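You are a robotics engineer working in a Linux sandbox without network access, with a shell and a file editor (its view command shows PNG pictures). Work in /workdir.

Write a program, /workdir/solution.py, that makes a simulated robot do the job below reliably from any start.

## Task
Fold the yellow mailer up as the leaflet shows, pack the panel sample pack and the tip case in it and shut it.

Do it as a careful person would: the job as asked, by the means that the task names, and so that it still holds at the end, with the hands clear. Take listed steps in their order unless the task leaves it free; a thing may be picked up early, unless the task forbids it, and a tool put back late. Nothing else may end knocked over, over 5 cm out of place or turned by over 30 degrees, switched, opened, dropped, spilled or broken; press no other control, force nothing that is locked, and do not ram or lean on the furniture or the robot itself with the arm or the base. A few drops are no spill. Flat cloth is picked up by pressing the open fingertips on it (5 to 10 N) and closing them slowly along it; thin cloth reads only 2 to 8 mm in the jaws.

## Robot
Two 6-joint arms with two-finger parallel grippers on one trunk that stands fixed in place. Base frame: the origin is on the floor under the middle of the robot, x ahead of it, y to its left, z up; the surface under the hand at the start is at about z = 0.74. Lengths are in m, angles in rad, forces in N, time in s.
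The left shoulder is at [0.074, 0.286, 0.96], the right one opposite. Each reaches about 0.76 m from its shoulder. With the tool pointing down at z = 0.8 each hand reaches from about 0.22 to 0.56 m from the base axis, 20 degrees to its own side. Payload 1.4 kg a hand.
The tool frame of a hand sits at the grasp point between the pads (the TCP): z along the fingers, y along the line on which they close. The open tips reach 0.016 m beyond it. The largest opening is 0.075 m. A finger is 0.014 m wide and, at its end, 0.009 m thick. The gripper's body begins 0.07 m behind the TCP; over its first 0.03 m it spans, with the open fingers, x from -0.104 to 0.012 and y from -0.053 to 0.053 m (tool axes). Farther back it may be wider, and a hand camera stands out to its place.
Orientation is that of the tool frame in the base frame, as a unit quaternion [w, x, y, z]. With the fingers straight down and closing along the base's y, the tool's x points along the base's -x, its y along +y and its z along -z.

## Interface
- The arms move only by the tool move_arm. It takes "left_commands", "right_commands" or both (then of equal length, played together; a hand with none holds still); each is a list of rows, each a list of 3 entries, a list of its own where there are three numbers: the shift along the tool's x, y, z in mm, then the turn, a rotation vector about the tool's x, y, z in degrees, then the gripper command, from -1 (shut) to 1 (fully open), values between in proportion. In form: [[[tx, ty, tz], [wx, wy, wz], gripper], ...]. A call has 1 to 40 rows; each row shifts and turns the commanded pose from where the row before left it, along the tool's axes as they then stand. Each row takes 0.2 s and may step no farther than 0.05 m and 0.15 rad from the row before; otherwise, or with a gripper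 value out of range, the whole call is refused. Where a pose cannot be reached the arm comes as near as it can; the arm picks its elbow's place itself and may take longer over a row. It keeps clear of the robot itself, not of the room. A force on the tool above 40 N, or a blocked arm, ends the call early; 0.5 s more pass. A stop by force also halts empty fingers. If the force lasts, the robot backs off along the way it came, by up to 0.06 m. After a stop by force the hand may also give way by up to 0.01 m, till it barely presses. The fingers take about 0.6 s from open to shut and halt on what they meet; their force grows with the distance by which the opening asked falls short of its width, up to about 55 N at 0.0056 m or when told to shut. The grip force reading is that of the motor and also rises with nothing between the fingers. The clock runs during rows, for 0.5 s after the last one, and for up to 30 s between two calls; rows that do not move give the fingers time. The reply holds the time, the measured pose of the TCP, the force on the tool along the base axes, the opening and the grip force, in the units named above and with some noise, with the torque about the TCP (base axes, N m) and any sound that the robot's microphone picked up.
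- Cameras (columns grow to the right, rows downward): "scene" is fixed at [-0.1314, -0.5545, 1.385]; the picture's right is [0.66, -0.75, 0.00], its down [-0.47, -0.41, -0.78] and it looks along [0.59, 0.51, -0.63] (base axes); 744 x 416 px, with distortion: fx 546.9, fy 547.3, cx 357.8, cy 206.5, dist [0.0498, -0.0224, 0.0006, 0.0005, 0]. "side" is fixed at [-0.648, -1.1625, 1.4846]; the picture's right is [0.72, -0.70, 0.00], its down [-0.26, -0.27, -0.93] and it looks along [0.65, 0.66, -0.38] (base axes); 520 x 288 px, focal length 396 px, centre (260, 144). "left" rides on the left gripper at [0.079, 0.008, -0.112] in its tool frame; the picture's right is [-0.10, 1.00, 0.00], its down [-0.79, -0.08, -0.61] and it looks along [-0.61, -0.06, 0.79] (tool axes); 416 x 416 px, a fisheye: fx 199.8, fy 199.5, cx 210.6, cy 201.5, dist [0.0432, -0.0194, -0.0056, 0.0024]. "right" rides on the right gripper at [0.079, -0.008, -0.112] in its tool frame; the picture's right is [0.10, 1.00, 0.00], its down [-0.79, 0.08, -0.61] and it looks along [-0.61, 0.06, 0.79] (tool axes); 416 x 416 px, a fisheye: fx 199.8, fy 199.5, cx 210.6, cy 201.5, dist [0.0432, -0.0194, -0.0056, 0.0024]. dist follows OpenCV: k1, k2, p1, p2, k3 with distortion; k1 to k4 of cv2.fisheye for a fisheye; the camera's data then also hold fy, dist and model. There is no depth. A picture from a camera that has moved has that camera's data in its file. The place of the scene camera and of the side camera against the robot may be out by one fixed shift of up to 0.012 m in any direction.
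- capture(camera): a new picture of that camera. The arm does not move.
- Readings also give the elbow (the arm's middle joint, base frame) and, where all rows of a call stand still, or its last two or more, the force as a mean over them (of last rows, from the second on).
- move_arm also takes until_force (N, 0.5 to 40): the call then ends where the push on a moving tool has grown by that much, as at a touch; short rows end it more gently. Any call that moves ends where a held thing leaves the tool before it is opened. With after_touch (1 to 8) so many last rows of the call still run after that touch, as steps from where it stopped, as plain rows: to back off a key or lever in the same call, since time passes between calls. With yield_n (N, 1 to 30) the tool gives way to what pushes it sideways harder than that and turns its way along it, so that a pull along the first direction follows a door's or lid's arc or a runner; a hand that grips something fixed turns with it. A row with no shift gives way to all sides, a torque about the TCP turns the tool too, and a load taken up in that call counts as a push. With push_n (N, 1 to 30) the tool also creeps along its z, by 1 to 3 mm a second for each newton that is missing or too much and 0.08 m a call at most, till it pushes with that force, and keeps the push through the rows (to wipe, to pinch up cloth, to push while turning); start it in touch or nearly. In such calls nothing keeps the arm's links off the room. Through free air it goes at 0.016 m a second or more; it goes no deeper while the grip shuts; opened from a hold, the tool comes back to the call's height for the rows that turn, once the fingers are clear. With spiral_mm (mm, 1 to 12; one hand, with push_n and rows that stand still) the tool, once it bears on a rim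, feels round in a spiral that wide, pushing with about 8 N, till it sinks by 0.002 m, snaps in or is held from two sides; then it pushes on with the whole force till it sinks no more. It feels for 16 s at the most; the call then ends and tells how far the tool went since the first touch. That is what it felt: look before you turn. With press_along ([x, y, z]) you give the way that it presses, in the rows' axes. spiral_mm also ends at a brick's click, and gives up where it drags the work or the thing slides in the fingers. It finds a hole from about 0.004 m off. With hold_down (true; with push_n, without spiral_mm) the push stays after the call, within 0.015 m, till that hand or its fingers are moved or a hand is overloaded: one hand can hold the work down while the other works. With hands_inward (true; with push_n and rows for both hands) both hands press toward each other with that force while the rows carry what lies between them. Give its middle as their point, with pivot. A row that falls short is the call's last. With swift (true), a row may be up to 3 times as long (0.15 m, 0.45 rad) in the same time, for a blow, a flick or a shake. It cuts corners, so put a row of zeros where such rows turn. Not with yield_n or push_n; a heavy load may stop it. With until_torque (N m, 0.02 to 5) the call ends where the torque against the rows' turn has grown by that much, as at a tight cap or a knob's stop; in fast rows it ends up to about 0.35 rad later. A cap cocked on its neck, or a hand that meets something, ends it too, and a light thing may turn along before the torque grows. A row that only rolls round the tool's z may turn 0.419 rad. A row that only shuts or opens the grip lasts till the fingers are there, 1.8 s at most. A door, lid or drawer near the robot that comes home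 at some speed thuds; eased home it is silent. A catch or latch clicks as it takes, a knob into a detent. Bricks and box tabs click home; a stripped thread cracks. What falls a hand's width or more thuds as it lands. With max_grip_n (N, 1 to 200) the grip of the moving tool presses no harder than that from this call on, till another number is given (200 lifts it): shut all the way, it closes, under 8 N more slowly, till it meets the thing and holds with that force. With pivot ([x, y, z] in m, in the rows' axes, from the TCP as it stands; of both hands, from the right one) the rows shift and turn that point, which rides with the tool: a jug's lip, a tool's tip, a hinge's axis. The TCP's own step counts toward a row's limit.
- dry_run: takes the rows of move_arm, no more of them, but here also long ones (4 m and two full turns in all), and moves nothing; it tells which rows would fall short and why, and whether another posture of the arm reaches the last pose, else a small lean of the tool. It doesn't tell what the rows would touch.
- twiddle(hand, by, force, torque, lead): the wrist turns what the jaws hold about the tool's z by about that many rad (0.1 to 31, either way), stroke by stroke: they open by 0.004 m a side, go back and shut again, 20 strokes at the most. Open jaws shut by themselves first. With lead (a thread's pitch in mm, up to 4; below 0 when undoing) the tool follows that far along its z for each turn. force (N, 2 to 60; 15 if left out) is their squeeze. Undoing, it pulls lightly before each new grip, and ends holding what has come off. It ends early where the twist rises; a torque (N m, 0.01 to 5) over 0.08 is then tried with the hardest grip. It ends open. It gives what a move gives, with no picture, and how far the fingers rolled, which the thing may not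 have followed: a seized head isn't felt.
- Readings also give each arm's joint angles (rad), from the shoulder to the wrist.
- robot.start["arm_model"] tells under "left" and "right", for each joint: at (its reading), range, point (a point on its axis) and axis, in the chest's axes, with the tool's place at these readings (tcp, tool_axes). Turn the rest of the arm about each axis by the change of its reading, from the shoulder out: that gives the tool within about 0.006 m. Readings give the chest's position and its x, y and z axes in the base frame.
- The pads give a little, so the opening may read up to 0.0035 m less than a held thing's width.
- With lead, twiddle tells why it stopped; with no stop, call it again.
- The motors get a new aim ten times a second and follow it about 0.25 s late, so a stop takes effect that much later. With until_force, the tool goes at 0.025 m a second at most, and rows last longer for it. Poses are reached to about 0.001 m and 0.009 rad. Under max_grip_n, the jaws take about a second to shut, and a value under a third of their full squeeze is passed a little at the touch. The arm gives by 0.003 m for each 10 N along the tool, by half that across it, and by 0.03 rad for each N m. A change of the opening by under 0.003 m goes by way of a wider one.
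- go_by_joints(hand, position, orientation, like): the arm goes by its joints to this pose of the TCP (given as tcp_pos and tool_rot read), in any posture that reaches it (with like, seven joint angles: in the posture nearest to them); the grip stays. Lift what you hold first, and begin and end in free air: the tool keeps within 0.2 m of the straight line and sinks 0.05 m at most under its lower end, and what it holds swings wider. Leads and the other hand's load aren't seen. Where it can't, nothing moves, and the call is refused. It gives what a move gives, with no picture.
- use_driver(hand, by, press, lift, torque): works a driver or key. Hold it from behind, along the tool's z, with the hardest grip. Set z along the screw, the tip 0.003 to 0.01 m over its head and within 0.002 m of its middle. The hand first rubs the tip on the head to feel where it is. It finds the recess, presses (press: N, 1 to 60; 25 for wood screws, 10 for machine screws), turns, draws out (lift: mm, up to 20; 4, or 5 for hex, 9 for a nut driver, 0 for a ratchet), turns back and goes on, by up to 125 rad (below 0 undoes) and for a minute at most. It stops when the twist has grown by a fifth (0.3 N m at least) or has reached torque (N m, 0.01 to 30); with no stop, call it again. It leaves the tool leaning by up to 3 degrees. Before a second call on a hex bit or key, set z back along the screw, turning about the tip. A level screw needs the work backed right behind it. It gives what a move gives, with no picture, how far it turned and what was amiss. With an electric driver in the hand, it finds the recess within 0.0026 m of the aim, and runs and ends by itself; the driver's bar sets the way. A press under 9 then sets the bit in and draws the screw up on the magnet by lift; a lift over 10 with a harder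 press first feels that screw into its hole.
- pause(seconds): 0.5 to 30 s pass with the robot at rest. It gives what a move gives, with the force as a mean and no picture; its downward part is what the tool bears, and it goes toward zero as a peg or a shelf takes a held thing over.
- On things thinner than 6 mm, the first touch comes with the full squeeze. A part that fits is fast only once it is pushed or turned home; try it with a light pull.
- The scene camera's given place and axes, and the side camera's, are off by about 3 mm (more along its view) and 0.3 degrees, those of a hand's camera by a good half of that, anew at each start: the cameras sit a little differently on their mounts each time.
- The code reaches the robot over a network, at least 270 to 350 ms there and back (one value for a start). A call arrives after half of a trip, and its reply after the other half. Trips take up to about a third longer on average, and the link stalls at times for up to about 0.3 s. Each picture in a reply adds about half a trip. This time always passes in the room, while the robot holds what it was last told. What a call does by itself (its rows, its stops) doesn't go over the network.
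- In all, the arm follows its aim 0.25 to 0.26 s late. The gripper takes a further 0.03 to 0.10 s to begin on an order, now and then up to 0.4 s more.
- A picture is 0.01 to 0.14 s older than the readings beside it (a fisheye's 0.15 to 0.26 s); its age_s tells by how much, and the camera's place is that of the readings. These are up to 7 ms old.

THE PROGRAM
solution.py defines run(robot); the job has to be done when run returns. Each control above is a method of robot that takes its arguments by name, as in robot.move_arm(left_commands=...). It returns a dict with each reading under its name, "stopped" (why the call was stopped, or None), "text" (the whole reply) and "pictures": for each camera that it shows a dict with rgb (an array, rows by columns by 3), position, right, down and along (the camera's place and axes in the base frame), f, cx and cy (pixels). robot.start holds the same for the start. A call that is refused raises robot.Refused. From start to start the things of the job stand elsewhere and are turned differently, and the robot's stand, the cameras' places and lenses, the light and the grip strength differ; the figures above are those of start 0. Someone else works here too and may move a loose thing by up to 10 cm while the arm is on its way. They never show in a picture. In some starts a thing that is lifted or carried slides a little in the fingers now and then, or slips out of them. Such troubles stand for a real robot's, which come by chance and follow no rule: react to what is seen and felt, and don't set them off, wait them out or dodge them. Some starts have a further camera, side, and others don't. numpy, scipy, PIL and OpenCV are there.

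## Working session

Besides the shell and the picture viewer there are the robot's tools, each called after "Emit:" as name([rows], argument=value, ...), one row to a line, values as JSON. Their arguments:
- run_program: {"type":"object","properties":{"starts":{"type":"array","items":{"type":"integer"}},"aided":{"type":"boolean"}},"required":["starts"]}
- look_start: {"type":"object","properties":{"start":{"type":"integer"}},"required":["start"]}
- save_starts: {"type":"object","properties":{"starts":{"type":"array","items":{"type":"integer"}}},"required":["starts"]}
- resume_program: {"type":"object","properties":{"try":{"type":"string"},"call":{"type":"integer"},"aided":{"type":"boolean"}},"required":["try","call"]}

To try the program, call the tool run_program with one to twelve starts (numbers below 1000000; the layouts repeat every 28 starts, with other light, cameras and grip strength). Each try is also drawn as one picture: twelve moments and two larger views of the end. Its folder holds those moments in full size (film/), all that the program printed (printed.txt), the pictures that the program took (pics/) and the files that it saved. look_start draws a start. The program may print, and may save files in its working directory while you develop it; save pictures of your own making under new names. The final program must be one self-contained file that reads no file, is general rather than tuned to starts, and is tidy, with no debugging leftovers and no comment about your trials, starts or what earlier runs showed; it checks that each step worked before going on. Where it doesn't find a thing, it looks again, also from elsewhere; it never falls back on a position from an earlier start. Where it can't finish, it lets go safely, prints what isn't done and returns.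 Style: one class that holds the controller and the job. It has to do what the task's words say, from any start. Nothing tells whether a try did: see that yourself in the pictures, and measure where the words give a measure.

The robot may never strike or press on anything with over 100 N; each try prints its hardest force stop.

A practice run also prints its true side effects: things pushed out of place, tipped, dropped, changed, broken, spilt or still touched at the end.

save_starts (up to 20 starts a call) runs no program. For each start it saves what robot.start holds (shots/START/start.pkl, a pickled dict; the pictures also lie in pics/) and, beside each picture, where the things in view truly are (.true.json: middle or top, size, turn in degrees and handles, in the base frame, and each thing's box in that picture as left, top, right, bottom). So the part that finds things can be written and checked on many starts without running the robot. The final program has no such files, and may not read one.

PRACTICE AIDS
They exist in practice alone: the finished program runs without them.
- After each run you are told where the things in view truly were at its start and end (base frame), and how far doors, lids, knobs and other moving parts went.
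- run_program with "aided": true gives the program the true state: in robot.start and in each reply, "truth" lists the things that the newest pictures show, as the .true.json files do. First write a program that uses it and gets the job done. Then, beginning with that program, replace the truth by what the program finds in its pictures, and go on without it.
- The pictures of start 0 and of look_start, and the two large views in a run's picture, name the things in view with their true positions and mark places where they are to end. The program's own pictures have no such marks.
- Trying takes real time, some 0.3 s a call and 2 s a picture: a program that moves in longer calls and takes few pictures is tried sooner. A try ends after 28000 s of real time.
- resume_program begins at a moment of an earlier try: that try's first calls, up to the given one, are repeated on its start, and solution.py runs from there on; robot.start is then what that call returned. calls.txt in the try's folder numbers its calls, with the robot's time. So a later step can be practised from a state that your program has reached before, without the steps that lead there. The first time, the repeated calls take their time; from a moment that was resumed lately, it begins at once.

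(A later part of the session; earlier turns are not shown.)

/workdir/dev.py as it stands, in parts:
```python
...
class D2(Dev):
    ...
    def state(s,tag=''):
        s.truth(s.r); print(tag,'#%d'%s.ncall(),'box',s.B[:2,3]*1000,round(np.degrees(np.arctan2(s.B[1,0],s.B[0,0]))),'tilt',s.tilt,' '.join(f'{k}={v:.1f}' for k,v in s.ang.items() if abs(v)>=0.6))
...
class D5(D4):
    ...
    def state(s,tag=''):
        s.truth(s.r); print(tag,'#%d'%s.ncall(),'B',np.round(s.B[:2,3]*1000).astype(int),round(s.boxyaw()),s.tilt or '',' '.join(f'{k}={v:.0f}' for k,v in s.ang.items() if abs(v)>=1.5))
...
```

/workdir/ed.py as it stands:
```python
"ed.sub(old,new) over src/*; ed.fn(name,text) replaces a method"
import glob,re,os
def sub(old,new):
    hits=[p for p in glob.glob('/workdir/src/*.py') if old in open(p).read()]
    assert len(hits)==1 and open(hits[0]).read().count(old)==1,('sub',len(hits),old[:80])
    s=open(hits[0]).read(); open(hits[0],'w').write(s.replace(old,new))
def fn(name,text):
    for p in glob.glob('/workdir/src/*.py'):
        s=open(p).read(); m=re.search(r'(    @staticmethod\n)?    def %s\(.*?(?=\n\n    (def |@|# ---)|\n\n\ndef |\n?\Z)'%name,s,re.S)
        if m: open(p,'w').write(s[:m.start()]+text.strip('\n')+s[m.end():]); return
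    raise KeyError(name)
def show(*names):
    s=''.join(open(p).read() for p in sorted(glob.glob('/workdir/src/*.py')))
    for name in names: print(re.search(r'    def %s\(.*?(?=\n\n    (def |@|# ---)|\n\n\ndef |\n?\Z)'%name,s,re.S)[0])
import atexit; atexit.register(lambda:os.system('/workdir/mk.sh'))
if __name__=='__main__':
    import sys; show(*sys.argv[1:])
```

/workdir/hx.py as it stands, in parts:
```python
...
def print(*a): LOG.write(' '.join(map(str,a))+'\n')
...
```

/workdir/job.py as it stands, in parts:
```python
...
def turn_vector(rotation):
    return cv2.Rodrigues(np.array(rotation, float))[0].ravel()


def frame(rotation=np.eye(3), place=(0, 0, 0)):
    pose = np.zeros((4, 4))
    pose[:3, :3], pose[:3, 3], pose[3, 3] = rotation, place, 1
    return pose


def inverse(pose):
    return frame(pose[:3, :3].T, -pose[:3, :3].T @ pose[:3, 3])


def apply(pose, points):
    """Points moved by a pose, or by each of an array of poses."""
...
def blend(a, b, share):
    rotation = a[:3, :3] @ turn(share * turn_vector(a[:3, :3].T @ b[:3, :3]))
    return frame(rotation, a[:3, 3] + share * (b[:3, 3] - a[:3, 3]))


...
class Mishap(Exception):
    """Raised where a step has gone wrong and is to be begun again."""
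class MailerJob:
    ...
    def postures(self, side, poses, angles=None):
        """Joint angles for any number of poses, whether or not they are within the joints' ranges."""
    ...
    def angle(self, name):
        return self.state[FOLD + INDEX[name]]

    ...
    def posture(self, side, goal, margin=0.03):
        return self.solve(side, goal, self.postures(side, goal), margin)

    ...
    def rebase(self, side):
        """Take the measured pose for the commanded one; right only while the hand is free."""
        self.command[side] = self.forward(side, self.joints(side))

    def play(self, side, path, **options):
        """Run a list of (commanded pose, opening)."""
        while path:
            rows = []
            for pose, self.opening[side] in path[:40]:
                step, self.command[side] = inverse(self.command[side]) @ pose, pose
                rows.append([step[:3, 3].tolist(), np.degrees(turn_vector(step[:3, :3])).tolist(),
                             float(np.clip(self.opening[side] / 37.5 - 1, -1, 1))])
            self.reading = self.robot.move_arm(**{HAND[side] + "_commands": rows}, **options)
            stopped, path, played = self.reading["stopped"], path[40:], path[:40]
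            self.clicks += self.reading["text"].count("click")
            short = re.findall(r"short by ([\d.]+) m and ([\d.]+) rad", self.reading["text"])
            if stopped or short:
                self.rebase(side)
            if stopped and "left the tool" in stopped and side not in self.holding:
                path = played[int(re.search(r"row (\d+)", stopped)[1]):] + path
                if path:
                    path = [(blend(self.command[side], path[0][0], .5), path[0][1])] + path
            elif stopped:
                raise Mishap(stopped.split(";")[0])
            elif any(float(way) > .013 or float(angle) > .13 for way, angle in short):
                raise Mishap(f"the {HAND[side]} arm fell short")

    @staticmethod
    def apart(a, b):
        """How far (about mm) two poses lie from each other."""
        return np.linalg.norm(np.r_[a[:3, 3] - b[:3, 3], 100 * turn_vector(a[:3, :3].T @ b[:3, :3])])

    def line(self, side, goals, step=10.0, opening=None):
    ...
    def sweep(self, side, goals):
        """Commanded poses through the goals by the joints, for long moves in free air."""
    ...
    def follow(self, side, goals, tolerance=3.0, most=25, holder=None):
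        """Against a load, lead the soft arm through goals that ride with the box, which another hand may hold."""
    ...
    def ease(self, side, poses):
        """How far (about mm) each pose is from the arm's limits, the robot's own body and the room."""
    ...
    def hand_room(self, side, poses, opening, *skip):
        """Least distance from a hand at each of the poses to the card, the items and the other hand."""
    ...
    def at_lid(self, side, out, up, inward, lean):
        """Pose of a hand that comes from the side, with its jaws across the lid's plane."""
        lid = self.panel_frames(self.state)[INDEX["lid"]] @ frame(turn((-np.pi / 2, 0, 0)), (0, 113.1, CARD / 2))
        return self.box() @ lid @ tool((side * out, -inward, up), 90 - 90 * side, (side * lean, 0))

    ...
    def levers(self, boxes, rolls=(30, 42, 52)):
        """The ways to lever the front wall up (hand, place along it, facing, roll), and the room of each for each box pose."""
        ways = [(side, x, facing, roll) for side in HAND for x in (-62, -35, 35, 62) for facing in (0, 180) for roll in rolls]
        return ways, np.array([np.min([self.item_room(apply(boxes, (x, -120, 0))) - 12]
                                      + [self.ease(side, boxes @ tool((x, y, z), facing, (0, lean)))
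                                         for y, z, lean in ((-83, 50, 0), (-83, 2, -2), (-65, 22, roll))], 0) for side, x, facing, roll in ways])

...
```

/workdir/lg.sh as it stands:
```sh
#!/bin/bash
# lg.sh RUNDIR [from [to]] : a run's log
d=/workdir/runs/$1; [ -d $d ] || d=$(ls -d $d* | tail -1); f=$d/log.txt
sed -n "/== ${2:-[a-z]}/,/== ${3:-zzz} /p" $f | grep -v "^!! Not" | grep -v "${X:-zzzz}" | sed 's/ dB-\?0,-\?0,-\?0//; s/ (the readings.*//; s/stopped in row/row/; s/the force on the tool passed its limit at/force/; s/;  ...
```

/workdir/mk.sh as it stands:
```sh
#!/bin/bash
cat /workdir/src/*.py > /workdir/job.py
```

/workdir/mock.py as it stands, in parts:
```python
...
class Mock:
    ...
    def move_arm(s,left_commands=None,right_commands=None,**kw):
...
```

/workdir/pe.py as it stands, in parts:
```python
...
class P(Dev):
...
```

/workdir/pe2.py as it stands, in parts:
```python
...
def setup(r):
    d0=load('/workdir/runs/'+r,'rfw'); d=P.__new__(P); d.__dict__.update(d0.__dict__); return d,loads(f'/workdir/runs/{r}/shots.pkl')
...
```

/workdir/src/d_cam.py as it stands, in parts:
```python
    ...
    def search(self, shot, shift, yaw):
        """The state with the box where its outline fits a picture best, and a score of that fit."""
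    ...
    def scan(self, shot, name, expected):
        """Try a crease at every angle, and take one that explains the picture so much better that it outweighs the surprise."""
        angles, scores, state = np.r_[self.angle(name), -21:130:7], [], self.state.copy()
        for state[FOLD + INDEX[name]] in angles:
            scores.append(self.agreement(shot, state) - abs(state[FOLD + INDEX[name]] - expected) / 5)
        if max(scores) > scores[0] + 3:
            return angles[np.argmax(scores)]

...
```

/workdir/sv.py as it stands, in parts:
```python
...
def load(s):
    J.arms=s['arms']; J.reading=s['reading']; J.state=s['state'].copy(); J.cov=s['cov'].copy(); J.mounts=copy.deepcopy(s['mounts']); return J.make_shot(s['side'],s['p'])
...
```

View /workdir/v/m.png

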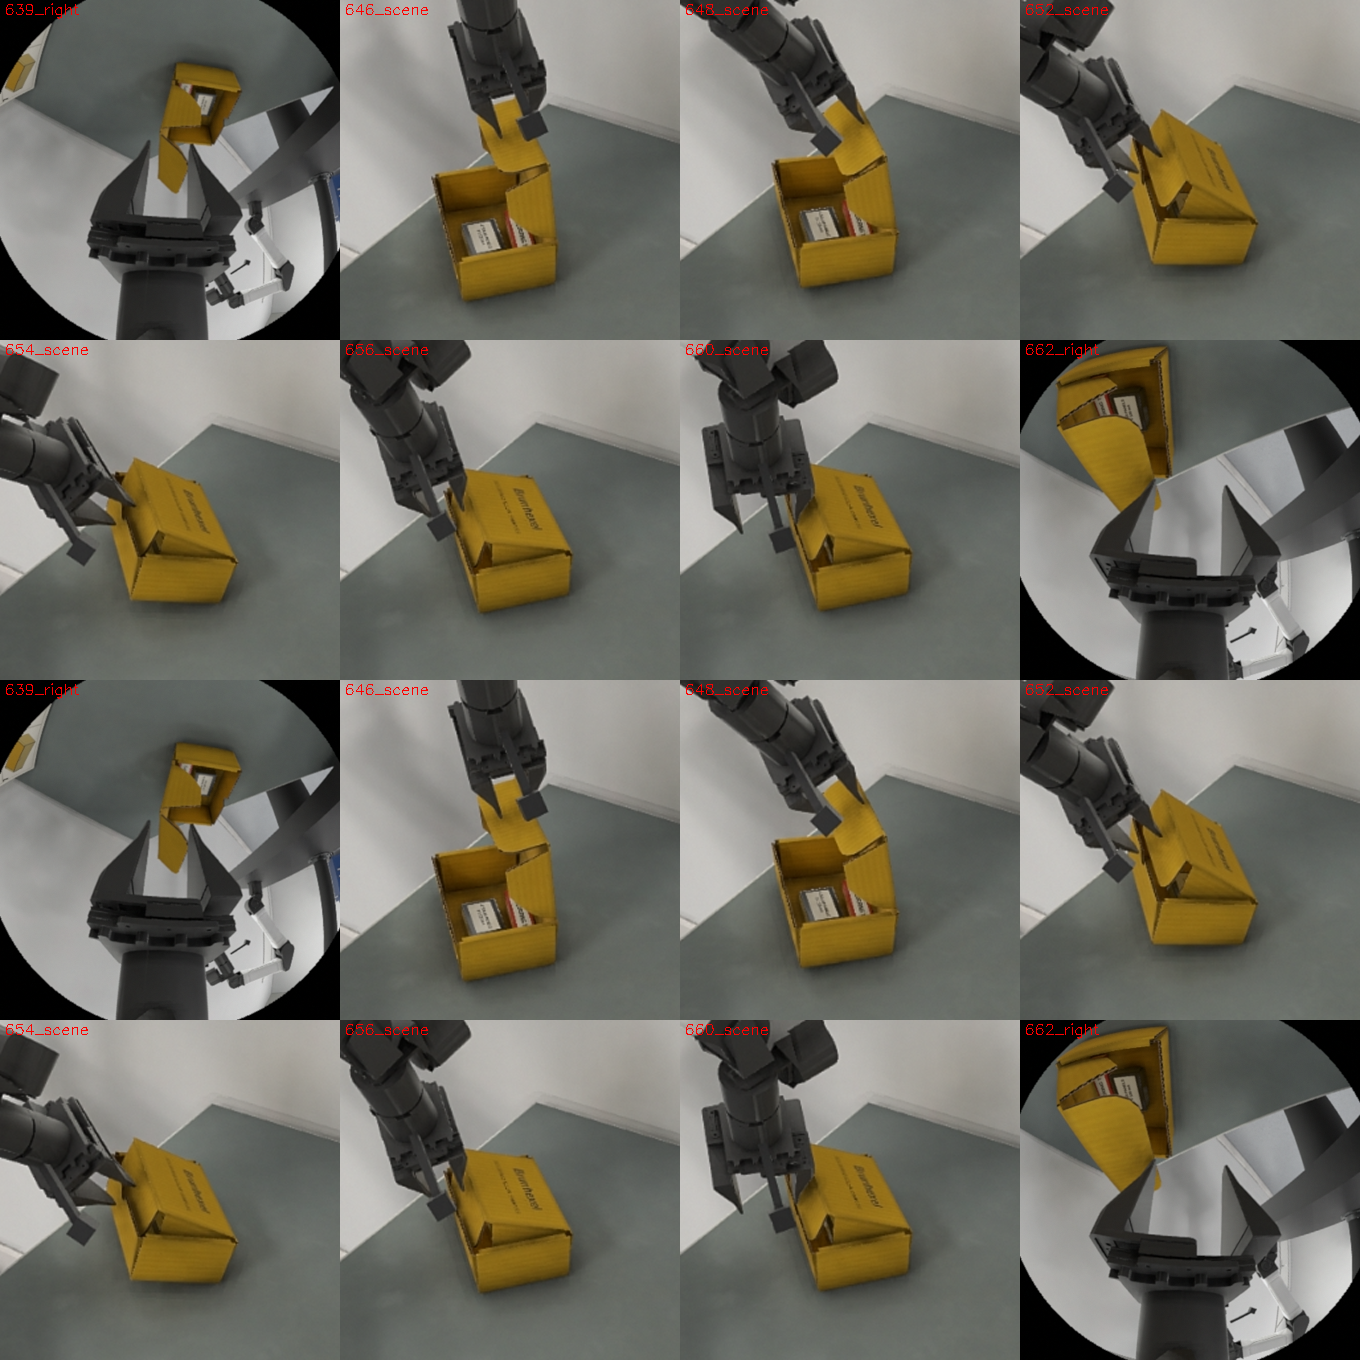

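```bash
cd /workdir; grep -n "imwrite\|save(" mv.py | cut -c1-200; export MALLOC_TRIM_THRESHOLD_=1000000000 MALLOC_MMAP_THRESHOLD_=1000000000 OPENBLAS_NUM_THREADS=1; R=1 python3 pe2.py 085_start0 -n 129 386 668 >/dev/null; f=$(ls -t v/*.png | head -1); cp $f /tmp/m1.png; R=1 python3 pe2.py 085_start9 -n 247 288 610 >/dev/null; python3 -c "
import cv2,numpy as np
a=cv2.imread('/tmp/m1.png');b=cv2.imread('$f');c=np.vstack([a,b]);cv2.imwrite('v/m.png',c[:,:c.shape[1]*3//4])"
```

```text
17:    cv2.imwrite('v/a.png',np.vstack([np.hstack(T[i:i+n]) for i in range(0,len(T),n)])[...,::-1])
```

View /workdir/v/m.png

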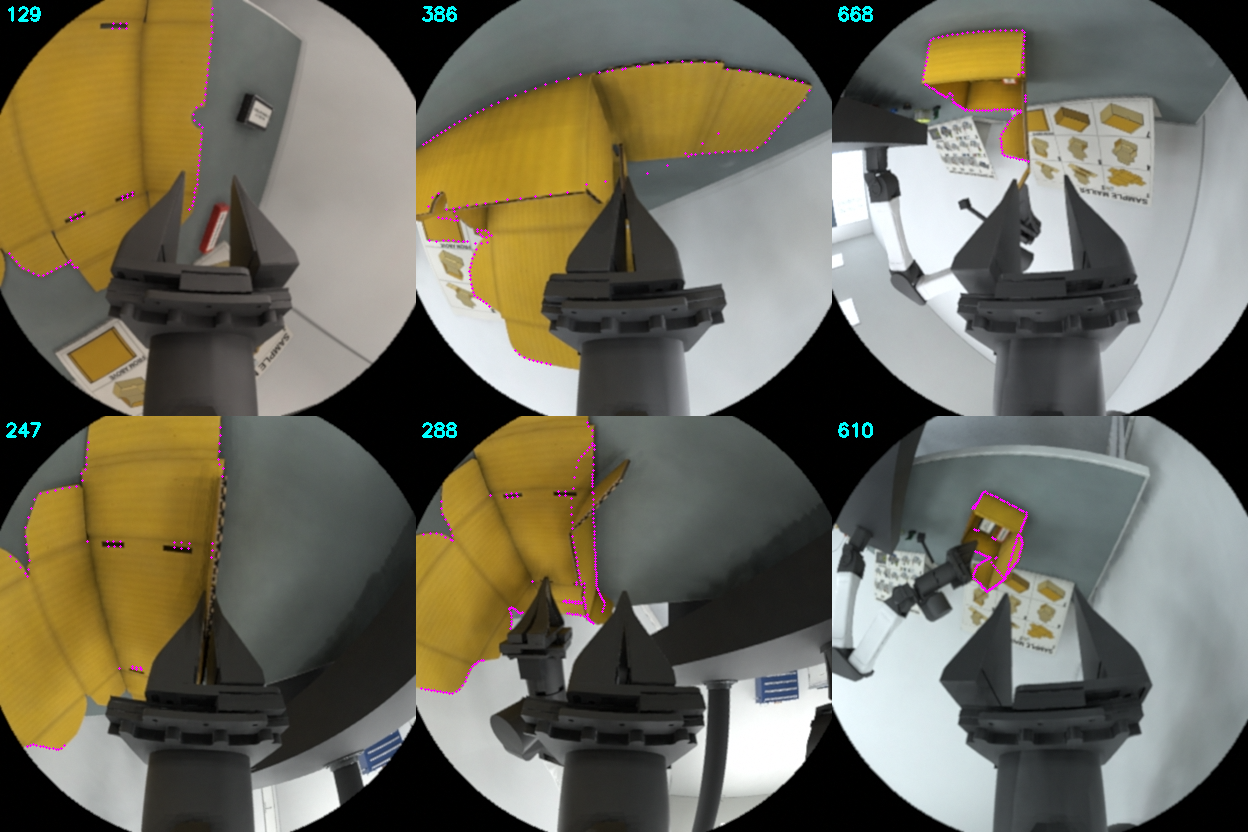

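```bash
cd /workdir; X="see#" W=150 ./lg.sh 085_start0 ftf2 flw3; grep -n "^70[3-9]\|^71[0-7]" runs/085_start0/calls.txt | cut -c1-150; X="see#" W=130 ./lg.sh 085_start2 rfw | head -48
```

```text
== ftf2 call 671 t 1642 w 2509
room tuck 24 [ 361. -122.  742.  277.] #671 
lid w2.1 g55 #679 -64,65,108 ln-66,9 F1,3,0 dB-3,0,1 lid=-5 tuck=31
tuck w0.0 g40 #695 18,52,177 ln21,-46 F0,1,9 dB1,-7,-1 tuck=64
 end #703 dB-2,-3,-1 lid=-0 tuck=36
== flw call 703 t 1737 w 2657
room wing 19 [ 360. -124.  742.  274.] #703 dB-2,-3,-1 
wall w8.6 g55 #709 84,-14,35 ln0,-40 F1,-2,0 
  STOP#710 row 10 (left hand): the arm was blocked
!! row 10 (left hand): the arm was blocked.
  SHORT#713 right True row 3 (row 3: the arm would meet the robot's body; short by 0.006 m and 0.0 rad)
== flw2 call 717 t 1768 w 2683
room wing 15 [ 356. -124.  742.  274.] #717 
wall w8.8 g55 #723 85,-15,35 ln0,-40 F2,-1,1 
  STOP#724 row 10 (left hand): the arm was blocked
!! row 10 (left hand): the arm was blocked.
  STOP#727 row 2 (left hand): the arm was blocked
  SHORT#729 right True row 3 (row 3: the arm would meet the robot's body; short by 0.011 m and 0.0 rad)
== flw3 call 734 t 1810 w 2733
703:703 1737.5 s capture
704:704 1745.0 s move_arm
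705:705 1745.3 s capture
706:706 1748.2 s move_arm
707:707 1749.3 s move_arm
708:708 1751.2 s move_arm
709:709 1751.5 s capture
710:710 1754.7 s move_arm
711:711 1757.4 s move_arm
712:712 1759.0 s move_arm
713:713 1760.4 s move_arm
714:714 1760.7 s capture
715:715 1765.2 s move_arm
716:716 1768.2 s move_arm
717:717 1768.5 s capture
== rfw call 43 t 115 w 249
nudged w0.0 g42 #50 84,153,3 ln-8,7 F2,-5,4 dB-2,17,8 
== rfw2 call 53 t 150 w 321
nudged w0.0 g42 #61 146,-28,1 ln0,11 F0,-5,4 dB-4,21,5 
== rfw3 call 64 t 184 w 370
nudged w0.0 g38 #71 105,-80,3 ln-11,20 F2,-5,4 dB-14,34,-0 
== rfw4 call 74 t 216 w 438
  STOP#81 row 3 (right hand): force 48 N
!! row 3 (right hand): force 48 N
== rfw5 call 86 t 248 w 488
  STOP#92 row 3 (right hand): force 44 N
!! row 3 (right hand): force 44 N
== rfw6 call 97 t 282 w 626
  STOP#104 row 3 (right hand): force 47 N
!! row 3 (right hand): force 47 N
== rfw7 call 109 t 324 w 703
  STOP#115 row 3 (right hand): force 45 N
!! row 3 (right hand): force 45 N
== rfw8 call 120 t 359 w 767
  STOP#126 row 3 (right hand): force 43 N
!! row 3 (right hand): force 43 N
== rfw9 call 131 t 392 w 803
  STOP#137 row 3 (right hand): force 45 N
!! row 3 (right hand): force 45 N
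== end call 143 t 430 w 846
```

```bash
cd /workdir; cat mv.py | head -30; cat mont.py; ls runs/085_start0/pics | tail -32 | tr '\n' ' '; ls runs/085_start2/pics | sed -n 30,60p | tr '\n' ' '; grep -n "^7[4-9]\|^8[0-2]" runs/085_start2/calls.txt | tr '\n' ';'
```

```text
"map views: mv.py RUN mark"
from hx import *
def load(path,mark):
    m=pickle.load(open(path+'/marks.pkl','rb'))[mark]; d=Dev.__new__(Dev); d.sizes=dict(ITEMS); d.__dict__.update(copy.deepcopy(m['d'])); d.build_card_model(); d.m=m; d.robot=types.SimpleNamespace(ang=m['ang'],things=m['things'],n=m['n']); return d
def draw(d,boxes=(),k=2):
    im=np.zeros(d.clutter.shape+(3,),'u1'); im[d.support>0]=(90,120,100); im[d.clutter<0]=(200,200,200); im=cv2.resize(im,None,fx=k,fy=k,interpolation=0)
    px=lambda q:np.int32(((np.asarray(q)[...,:2]-MAP_CORNER)/MAP_STEP+.5)*k)
    for n,o in d.walls: t=np.array([-n[1],n[0]]); cv2.line(im,px(n*o+t*2000),px(n*o-t*2000),(255,0,255))
    for nm,P in d.items.items(): cv2.fillPoly(im,[px(apply(P,np.array([(1,1,0),(-1,1,0),(-1,-1,0),(1,-1,0)])*ITEMS[nm]/2))],(255,0,0) if nm[0]=='t' else (0,0,255))
    for st,col in ((d.state,(255,220,0)),*boxes):
        F=d.panel_frames(st)
        for i,pn in enumerate(PANELS.values()): cv2.polylines(im,[px(apply(d.box(st)@F[i],np.c_[pn[3],np.zeros(len(pn[3]))]))],True,col)
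    cv2.line(im,px((165,-440)),px((165,440)),(0,255,255))
    return np.ascontiguousarray(im.transpose(1,0,2)[::-1,::-1])
def tile(T,n=3):
    while len(T)%n: T.append(T[0]*0)
    cv2.imwrite('v/a.png',np.vstack([np.hstack(T[i:i+n]) for i in range(0,len(T),n)])[...,::-1])
if __name__=='__main__':
    T=[]
    for mark in sys.argv[2:]:
      for p in sorted(glob.glob(f'runs/{sys.argv[1]}*')):
        d=load(p,mark); T.append(draw(d)); o=p[5:]+' '+mark
        for nm,P in d.items.items():
            t=d.m['things']['tip case' if nm[0]=='t' else 'panel sample pack']; g=getattr(d,'gauge',np.zeros(4))
            o+=f" {nm} {P[:2,3]+g[:2]-np.array(t['centre'][:2])*1000} {(np.degrees(np.arctan2(P[1,0],P[0,0]))-t['yaw']+90)%180-90:.0f}"
        print(o,[(round(np.degrees(np.arctan2(n[1],n[0]))),round(v)) for n,v in d.walls])
    tile(T)
"montage of a run's pictures: mont.py RUN n1 n2 .. (call numbers); scene pictures are cropped round the box"
import sys,glob,json,cv2,numpy as np
d=glob.glob(f'/workdir/runs/{sys.argv[1]}*')[0]; fs=sorted(glob.glob(d+'/pics/*.png')); T=[]
for a in sys.argv[2:]:
    f=glob.glob(d+f'/film/{a[1:]}*')[0] if a[0]=='f' else min(fs,key=lambda f:abs(int(f.split('/')[-1].split('_')[0])-int(a)))
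    im=cv2.imread(f)
    if im.shape[1]>im.shape[0]:
        y=(np.minimum(im[...,2],im[...,1]).astype(int)-im[...,0]>50); y[:,int(.62*im.shape[1]):]=0; r,c=np.nonzero(y); S=int(im.shape[0]*.62)
        r0=int(np.clip(np.median(r)-S*.58,0,im.shape[0]-S)); c0=int(np.clip(np.median(c)-S/2,0,im.shape[1]-S)); im=im[r0:r0+S,c0:c0+S]
    im=cv2.resize(im,(340,340),interpolation=cv2.INTER_CUBIC); cv2.putText(im,f.split('/')[-1][:9],(4,14),0,.5,(0,0,255),1); T.append(im)
n=min(4,len(T)); T+=[0*T[0]]*(-len(T)%n)
cv2.imwrite('/workdir/v/m.png',np.vstack([np.hstack(T[i:i+n]) for i in range(0,len(T),n)]))
743_right.json 743_right.png 745_right.json 745_right.png 749_scene.json 749_scene.png 752_left.json 752_left.png 756_right.json 756_right.png 760_right.json 760_right.png 762_right.json 762_right.png 766_scene.json 766_scene.png 769_left.json 769_left.png 773_right.json 773_right.png 777_right.json 777_right.png 779_right.json 779_right.png 785_scene.json 785_scene.png 788_left.json 788_left.png 792_right.json 792_right.png 796_right.json 796_right.png 032_right.png 034_right.json 034_right.png 037_right.json 037_right.png 041_left.json 041_left.png 045_left.json 045_left.png 048_left.json 048_left.png 050_left.json 050_left.png 053_left.json 053_left.png 056_left.json 056_left.png 057_scene.json 057_scene.png 066_scene.json 066_scene.png 069_right.json 069_right.png 079_scene.json 079_scene.png 082_right.json 082_right.png 090_scene.json 090_scene.png 093_right.json 093_right.png 74:74 216.7 s capture;75:75 229.4 s move_arm;76:76 229.7 s capture;77:77 232.3 s move_arm;78:78 233.3 s move_arm;79:79 234.4 s move_arm;80:80 236.7 s move_arm;81:81 238.4 s move_arm;82:82 240.6 s move_arm;
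```

```bash
cd /workdir; export OPENBLAS_NUM_THREADS=1; cat > /tmp/a.py <<'E'
from pe2 import *
from mock import Mock
d,S=setup('085_start0')
for s in S:
    if s['n'] in (705,714): print(s['n'],s['side'],s['by'][-3:],s['reading']['left_tcp_pos'],s['reading']['left_joint angles'])
d=load('runs/085_start0','flw'); print(d.box()[:3,3], d.reading['left_tcp_pos'],d.reading['left_joint angles'],d.arms[-1]['range'].round(2).tolist())
g=d.at_lid(-1,150,44,-25-24,66)@frame(place=(0,0,-30)); print(g.round(2).tolist(),d.posture(-1,g),d.ease(-1,g))
d.rebase(-1); P=d.sweep(-1,[g])
for p in P[::2]: print(apply(inverse(d.box())@p,(0,0,TIP)),round(float(d.ease(-1,p))),round(float(d.hand_room(-1,p,48))),d.postures(-1,p).round(2).tolist())
d=load('runs/085_start2','rfw4'); print(d.state[BOX]); w,r=d.levers(d.box()); print([(a,round(b)) for a,b in zip(w,r) if b>0])
E
python3 /tmp/a.py 2>&1 | cut -c1-220; PYTHONPATH=. python3 /tmp/a.py 2>&1 | cut -c1-220; python3 mont.py 085_start0 749 752 756 766
```

```text
705 1 ['watch', 'look', 'look'] [0.2507, 0.3198, 1.0615] [-0.113, -0.548, 0.0, 1.922, 1.25, 1.545, -0.042]
714 1 ['watch', 'look', 'look'] [0.2473, 0.3166, 1.064] [-0.084, -0.565, 0.0, 1.922, 1.257, 1.569, -0.019]
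[ 359.6 -124.2  742.5] [0.2509, 0.3198, 1.0616] [-0.113, -0.548, 0.0, 1.922, 1.25, 1.545, -0.042] [[-2.58, 3.02], [-1.54, 2.06], [0.03, 3.05], [-1.54, 1.54], [0.03, 3.11], [-2.06, 2.06]]
[[-0.18, 0.98, 0.0, 460.42], [0.39, 0.07, -0.92, 75.93], [-0.9, -0.16, -0.4, 856.78], [0.0, 0.0, 0.0, 1.0]] (array([ 0.2,  0.6,  1.8,  0.3,  0.5, -0.9]), np.float64(1.2697295857017718e-05)) -46.71727695626362
[-434.8  -40.7  299. ] 4 253 [-0.09, -0.46, 1.91, 1.18, 1.47, -0.1]
[-399.9    7.8  282.4] -17 220 [-0.04, -0.29, 1.89, 1.04, 1.31, -0.23]
[-361.2   49.7  259.9] -26 188 [0.0, -0.12, 1.86, 0.9, 1.15, -0.35]
[-319.9   83.4  232.2] -33 160 [0.05, 0.05, 1.84, 0.76, 1.0, -0.47]
[-277.4  107.6  200.1] -48 136 [0.09, 0.23, 1.81, 0.62, 0.84, -0.6]
[-235.4  121.3  164.5] -54 97 [0.14, 0.4, 1.79, 0.49, 0.68, -0.72]
[-195.7  123.8  126.6] -54 57 [0.19, 0.57, 1.76, 0.35, 0.53, -0.84]
[-177.4  120.9  107.2] -53 39 [0.21, 0.66, 1.75, 0.28, 0.45, -0.91]
[ 336.2 -245.3  741.9  -83. ]
[((1, -62, 0, 30), 2), ((1, -62, 0, 42), 2), ((1, -62, 180, 30), 13), ((1, -62, 180, 42), 13), ((1, -62, 180, 52), 5), ((1, -35, 0, 30), 5), ((1, -35, 0, 42), 5), ((1, -35, 0, 52), 2), ((1, -35, 180, 30), 16), ((1, -35, 
Traceback (most recent call last):
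  File "/tmp/a.py", line 1, in <module>
    from pe2 import *
  File "/workdir/pe2.py", line 2, in <module>
    from mv import *
  File "/workdir/mv.py", line 2, in <module>
    from hx import *
  File "/workdir/hx.py", line 5, in <module>
    from job import *
  File "/workdir/job.py", line 12, in <module>
    import cv2
ModuleNotFoundError: No module named 'cv2'
```

View /workdir/v/m.png

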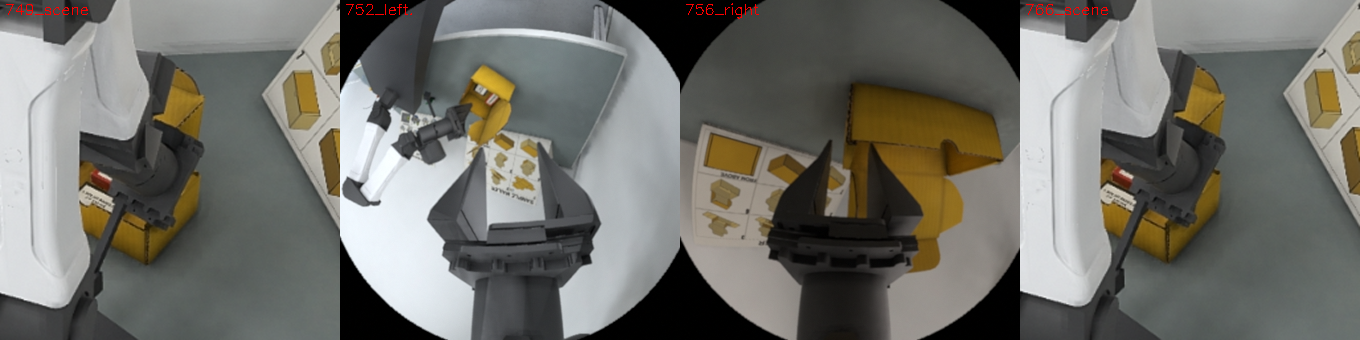

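```bash
cd /workdir; for r in 0 1 9 13 19 21 23 24 11 17; do echo "-- $r"; sed -n '/== rfw /,/== fbw/p' runs/085_start$r/log.txt | grep "^down\|^shut\|^roll\|^lifted\|STOP" | sed 's/ dB[-0-9,]*//; s/ #[0-9]*//; s/ g[0-9]*//;s/stopped in row.*limit at//; s/ (the read.*//; s/tilt[0-9.]*//' | awk '{ if($1=="down") printf "\n%s %s %s |",$3,$4,$5; else if($1=="shut") printf " %s %s|",$2,$5; else if ($1=="roll") printf " %s %s %s|",$2,$5,$6; else if ($1=="lifted") printf " => %s",$6; else printf " %s",$0}' | sed 's/F-\?[0-9]*,-\?[0-9]*,/z/g' | cut -c1-150; echo; done | grep -v "^$"
```

```text
-- 0
-33,-114,-3 ln-1,-2 z22 | w56.5 z23| w55.3 z30 F=18|   STOP#62 stopped in row 4 (right hand): the held thing left the tool; the commanded pose is now 
-34,-115,-3 ln-1,-3 z16 | w56.1 z17| w55.4 z30 F=20| w54.4 z26 F=38|   STOP#83  40 N
-34,-118,-2 ln-1,-2 z17 | w54.3 z16| w53.8 z31 F=31| w52.5 z26 F=50| w23.8 z3 F=24| => 
-34,-113,-2 ln0,-2 z16 | w52.4 z20| w51.3 z30 F=42| w48.8 z26 F=61|   STOP#126  40 N
-34,-112,-3 ln0,-2 z18 | w52.3 z18| w30.7 z31 F=77| => F=44
-- 1
-63,-114,1 ln-1,-2 z25 | w41.6 z23| w0.4 z18 | => 
-62,-118,0 ln0,-2 z17 | w50.9 z16| w25.5 z21 | => 
-35,-119,0 ln0,-2 z15 | w54.0 z16| w53.2 z27 F=16|   STOP#96  40 N
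-35,-118,0 ln0,-2 z10 | w55.0 z11| w53.0 z27 F=23| w52.6 z22 F=41| w45.3 z6 F=23| => 
-- 9
-61,-114,-3 ln-1,-2 z24 | w57.2 z24| w54.8 z21 F=16| w52.4 z18 F=35| w45.4 z10 F=17| => 
-62,-111,-1 ln0,-2 z18 | w56.9 z18| w54.2 z21 F=31| w52.4 z19 F=47| w49.4 z18 F=63| => F=30
-- 13
-34,-114,-3 ln-1,-2 z24 | w57.9 z22| w56.8 z24 F=18| w42.0 z15 F=12| => 
-34,-115,-3 ln-1,-2 z17 | w56.2 z18| w55.4 z24 F=29| w51.4 z19 F=49| w49.9 z17 F=67| => F=33
-- 19
64,-114,-4 ln-1,-2 z24 | w57.1 z23| w57.0 z21 F=13| w55.6 z19 F=30| w45.0 z14 F=16| => 
62,-116,-2 ln0,-2 z17 | w55.2 z19| w54.5 z21 F=29| w53.0 z20 F=45| w49.6 z17 F=61| => F=29
-- 21
-33,-114,2 ln-1,-2 z24 | w53.3 z24| w53.2 z29 F=10| w53.3 z26 F=20|   STOP#60  42 N
-34,-115,1 ln-1,-2 z26 |   STOP#76  40 N
-34,-114,0 ln0,-3 z26 | w55.7 z25| w55.1 z30 F=16| w55.2 z26 F=27| w51.0 z8 F=38| => F=15
-35,-118,1 ln0,-2 z17 | w54.9 z15| w54.8 z29 F=24| w53.9 z26 F=34| w49.8 z6 F=46| => F=20
-35,-115,1 ln0,-2 z15 | w54.0 z16| w53.8 z28 F=24| w53.5 z31 F=34|   STOP#139  47 N
-34,-115,0 ln-1,-2 z17 | w53.9 z19| w53.5 z30 F=30| w53.2 z27 F=41|   STOP#159  49 N
-62,-114,0 ln0,-2 z18 | w52.8 z18| w52.2 z30 F=34| w51.3 z27 F=45| w47.8 z10 F=57| => F=29
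-62,-110,1 ln-1,-2 z17 | w47.5 z19| w37.4 z28 F=60| w19.0 z24 F=86| => F=44
-- 23
34,-113,-2 ln1,-2 z24 | w57.3 z24| w56.4 z24 F=18| w44.2 z13 F=7| => 
35,-114,-2 ln0,-2 z18 | w56.7 z18| w54.9 z23 F=24| w51.8 z18 F=42| w42.5 z8 F=18| => 
-- 24
-34,-113,-4 ln-1,-2 z26 | w57.2 z24| w56.9 z22 F=18| w45.5 z16 F=12| w0.2 z2 | => 
-35,-112,-2 ln-1,-2 z15 | w53.4 z16| w53.4 z22 F=25| w52.2 z20 F=44| w50.0 z13 F=60| => F=28
-- 11
-33,-112,-4 ln0,-2 z22 | w57.8 z22| w57.2 z21 F=18| w53.1 z18 F=37| w49.9 z17 F=56| => F=25
-33,-111,-2 ln0,-2 z17 | w52.8 z19| w50.5 z23 F=44| w47.4 z18 F=63| w44.5 z15 F=84| => F=43
-- 17
-32,-114,-2 ln-1,-2 z26 | w57.6 z25| w56.7 z21 F=17| w54.4 z16 F=36| w49.6 z13 F=54| => F=23
-35,-111,-1 ln-1,-2 z20 | w53.0 z20| w51.9 z21 F=41| w48.0 z17 F=60| w45.8 z15 F=79| => F=40
```

```bash
cd /workdir; cat > /tmp/e.py <<'E'
from ed import *
sub("np.r_[self.angle(name), -21:130:7]","np.r_[self.angle(name), -42:130:7]")
fn('play','''
    def play(self, side, path, **options):
        """Run a list of (commanded pose, opening). Where a row ends a call for a harmless reason, the others follow."""
        while path:
            rows = []
            for pose, self.opening[side] in path[:40]:
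                step, self.command[side] = inverse(self.command[side]) @ pose, pose
                rows.append([step[:3, 3].tolist(), np.degrees(turn_vector(step[:3, :3])).tolist(),
                             float(np.clip(self.opening[side] / 37.5 - 1, -1, 1))])
            self.reading = self.robot.move_arm(**{HAND[side] + "_commands": rows}, **options)
            stopped, text = self.reading["stopped"], self.reading["text"]
            self.clicks += text.count("click")
            short = re.search(r"row (\\d+):[^()]*short by ([\\d.]+) m and ([\\d.]+) rad", text)
            if not (stopped or short):
                path = path[40:]
                continue
            self.rebase(side)
            if stopped and ("left the tool" not in stopped or side in self.holding):
                raise Mishap(stopped.split(";")[0])
            if short and (float(short[2]) > .013 or float(short[3]) > .13):
                raise Mishap(f"the {HAND[side]} arm fell short")
            last = min(int((short or re.search(r"row (\\d+)", stopped) or (0, 40))[1]), len(rows))
            self.opening[side], path = path[last - 1][1], path[last:]
            if path and self.apart(self.command[side], path[0][0]) > 13:
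                path = [(blend(self.command[side], path[0][0], .67), path[0][1])] * (not short) + path
                while np.linalg.norm(turn_vector((inverse(self.command[side]) @ path[0][0])[:3, :3])) > .14 or self.apart(self.command[side], path[0][0]) > 48:
                    path = [(blend(self.command[side], path[0][0], .5), path[0][1])] + path
''')
E
grep -h "SHORT" runs/08*/log.txt | sed 's/SHORT#[0-9]* //' | cut -c1-140 | awk '{k=$6 $7 $8 $9 $10 $11; if(!(k in s)){s[k]=1; print}}' | head; grep -h "STOP" runs/08*/log.txt | sed 's/STOP#[0-9]* //' | awk '{k=$7 $8 $9 $10; if(!(k in s)){s[k]=1; print}}' | head
```

```text
  right row 3 (row 3: joint 4 at its end (1 is at the shoulder); short by 0.019 m and 0.122 rad)
  right row 4 (row 4: the arm would meet the robot's body; short by 0.006 m and 0.0 rad)
  right row 1 (row 1: the arm can't take that pose from this posture; short by 0.0 m and 0.052 rad)
  left  row 10 (row 10: the arm would meet the other arm; short by 0.025 m and 0.052 rad)
  right True row 7 (row 7: joint 4 at its end (1 is at the shoulder); short by 0.013 m and 0.0 rad)
  right True row 3 (row 3: the arm would meet the robot's body; short by 0.011 m and 0.07 rad)
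  right True row 1 (row 1: the arm would meet the robot's body; short by 0.01 m and 0.035 rad)
  right True row 17 (row 17: the arm would meet the robot's body; short by 0.004 m and 0.017 rad)
  right True row 12 (row 12: the arm would meet the robot's body; short by 0.017 m and 0.052 rad)
  right True row 13 (row 13: the arm would meet the robot's body; short by 0.003 m and 0.0 rad)
  stopped in row 4 (right hand): the held thing left the tool; the commanded pose is now the measured one
  stopped in row 10 (right hand): the force on the tool passed its limit at 46 N (the readings are from after th
  stopped in row 3 (right hand): the arm was blocked (arm near the robot's body); the commanded pose is now the 
  stopped in row 10 (left hand): the arm was blocked; the commanded pose is now the measured one
```

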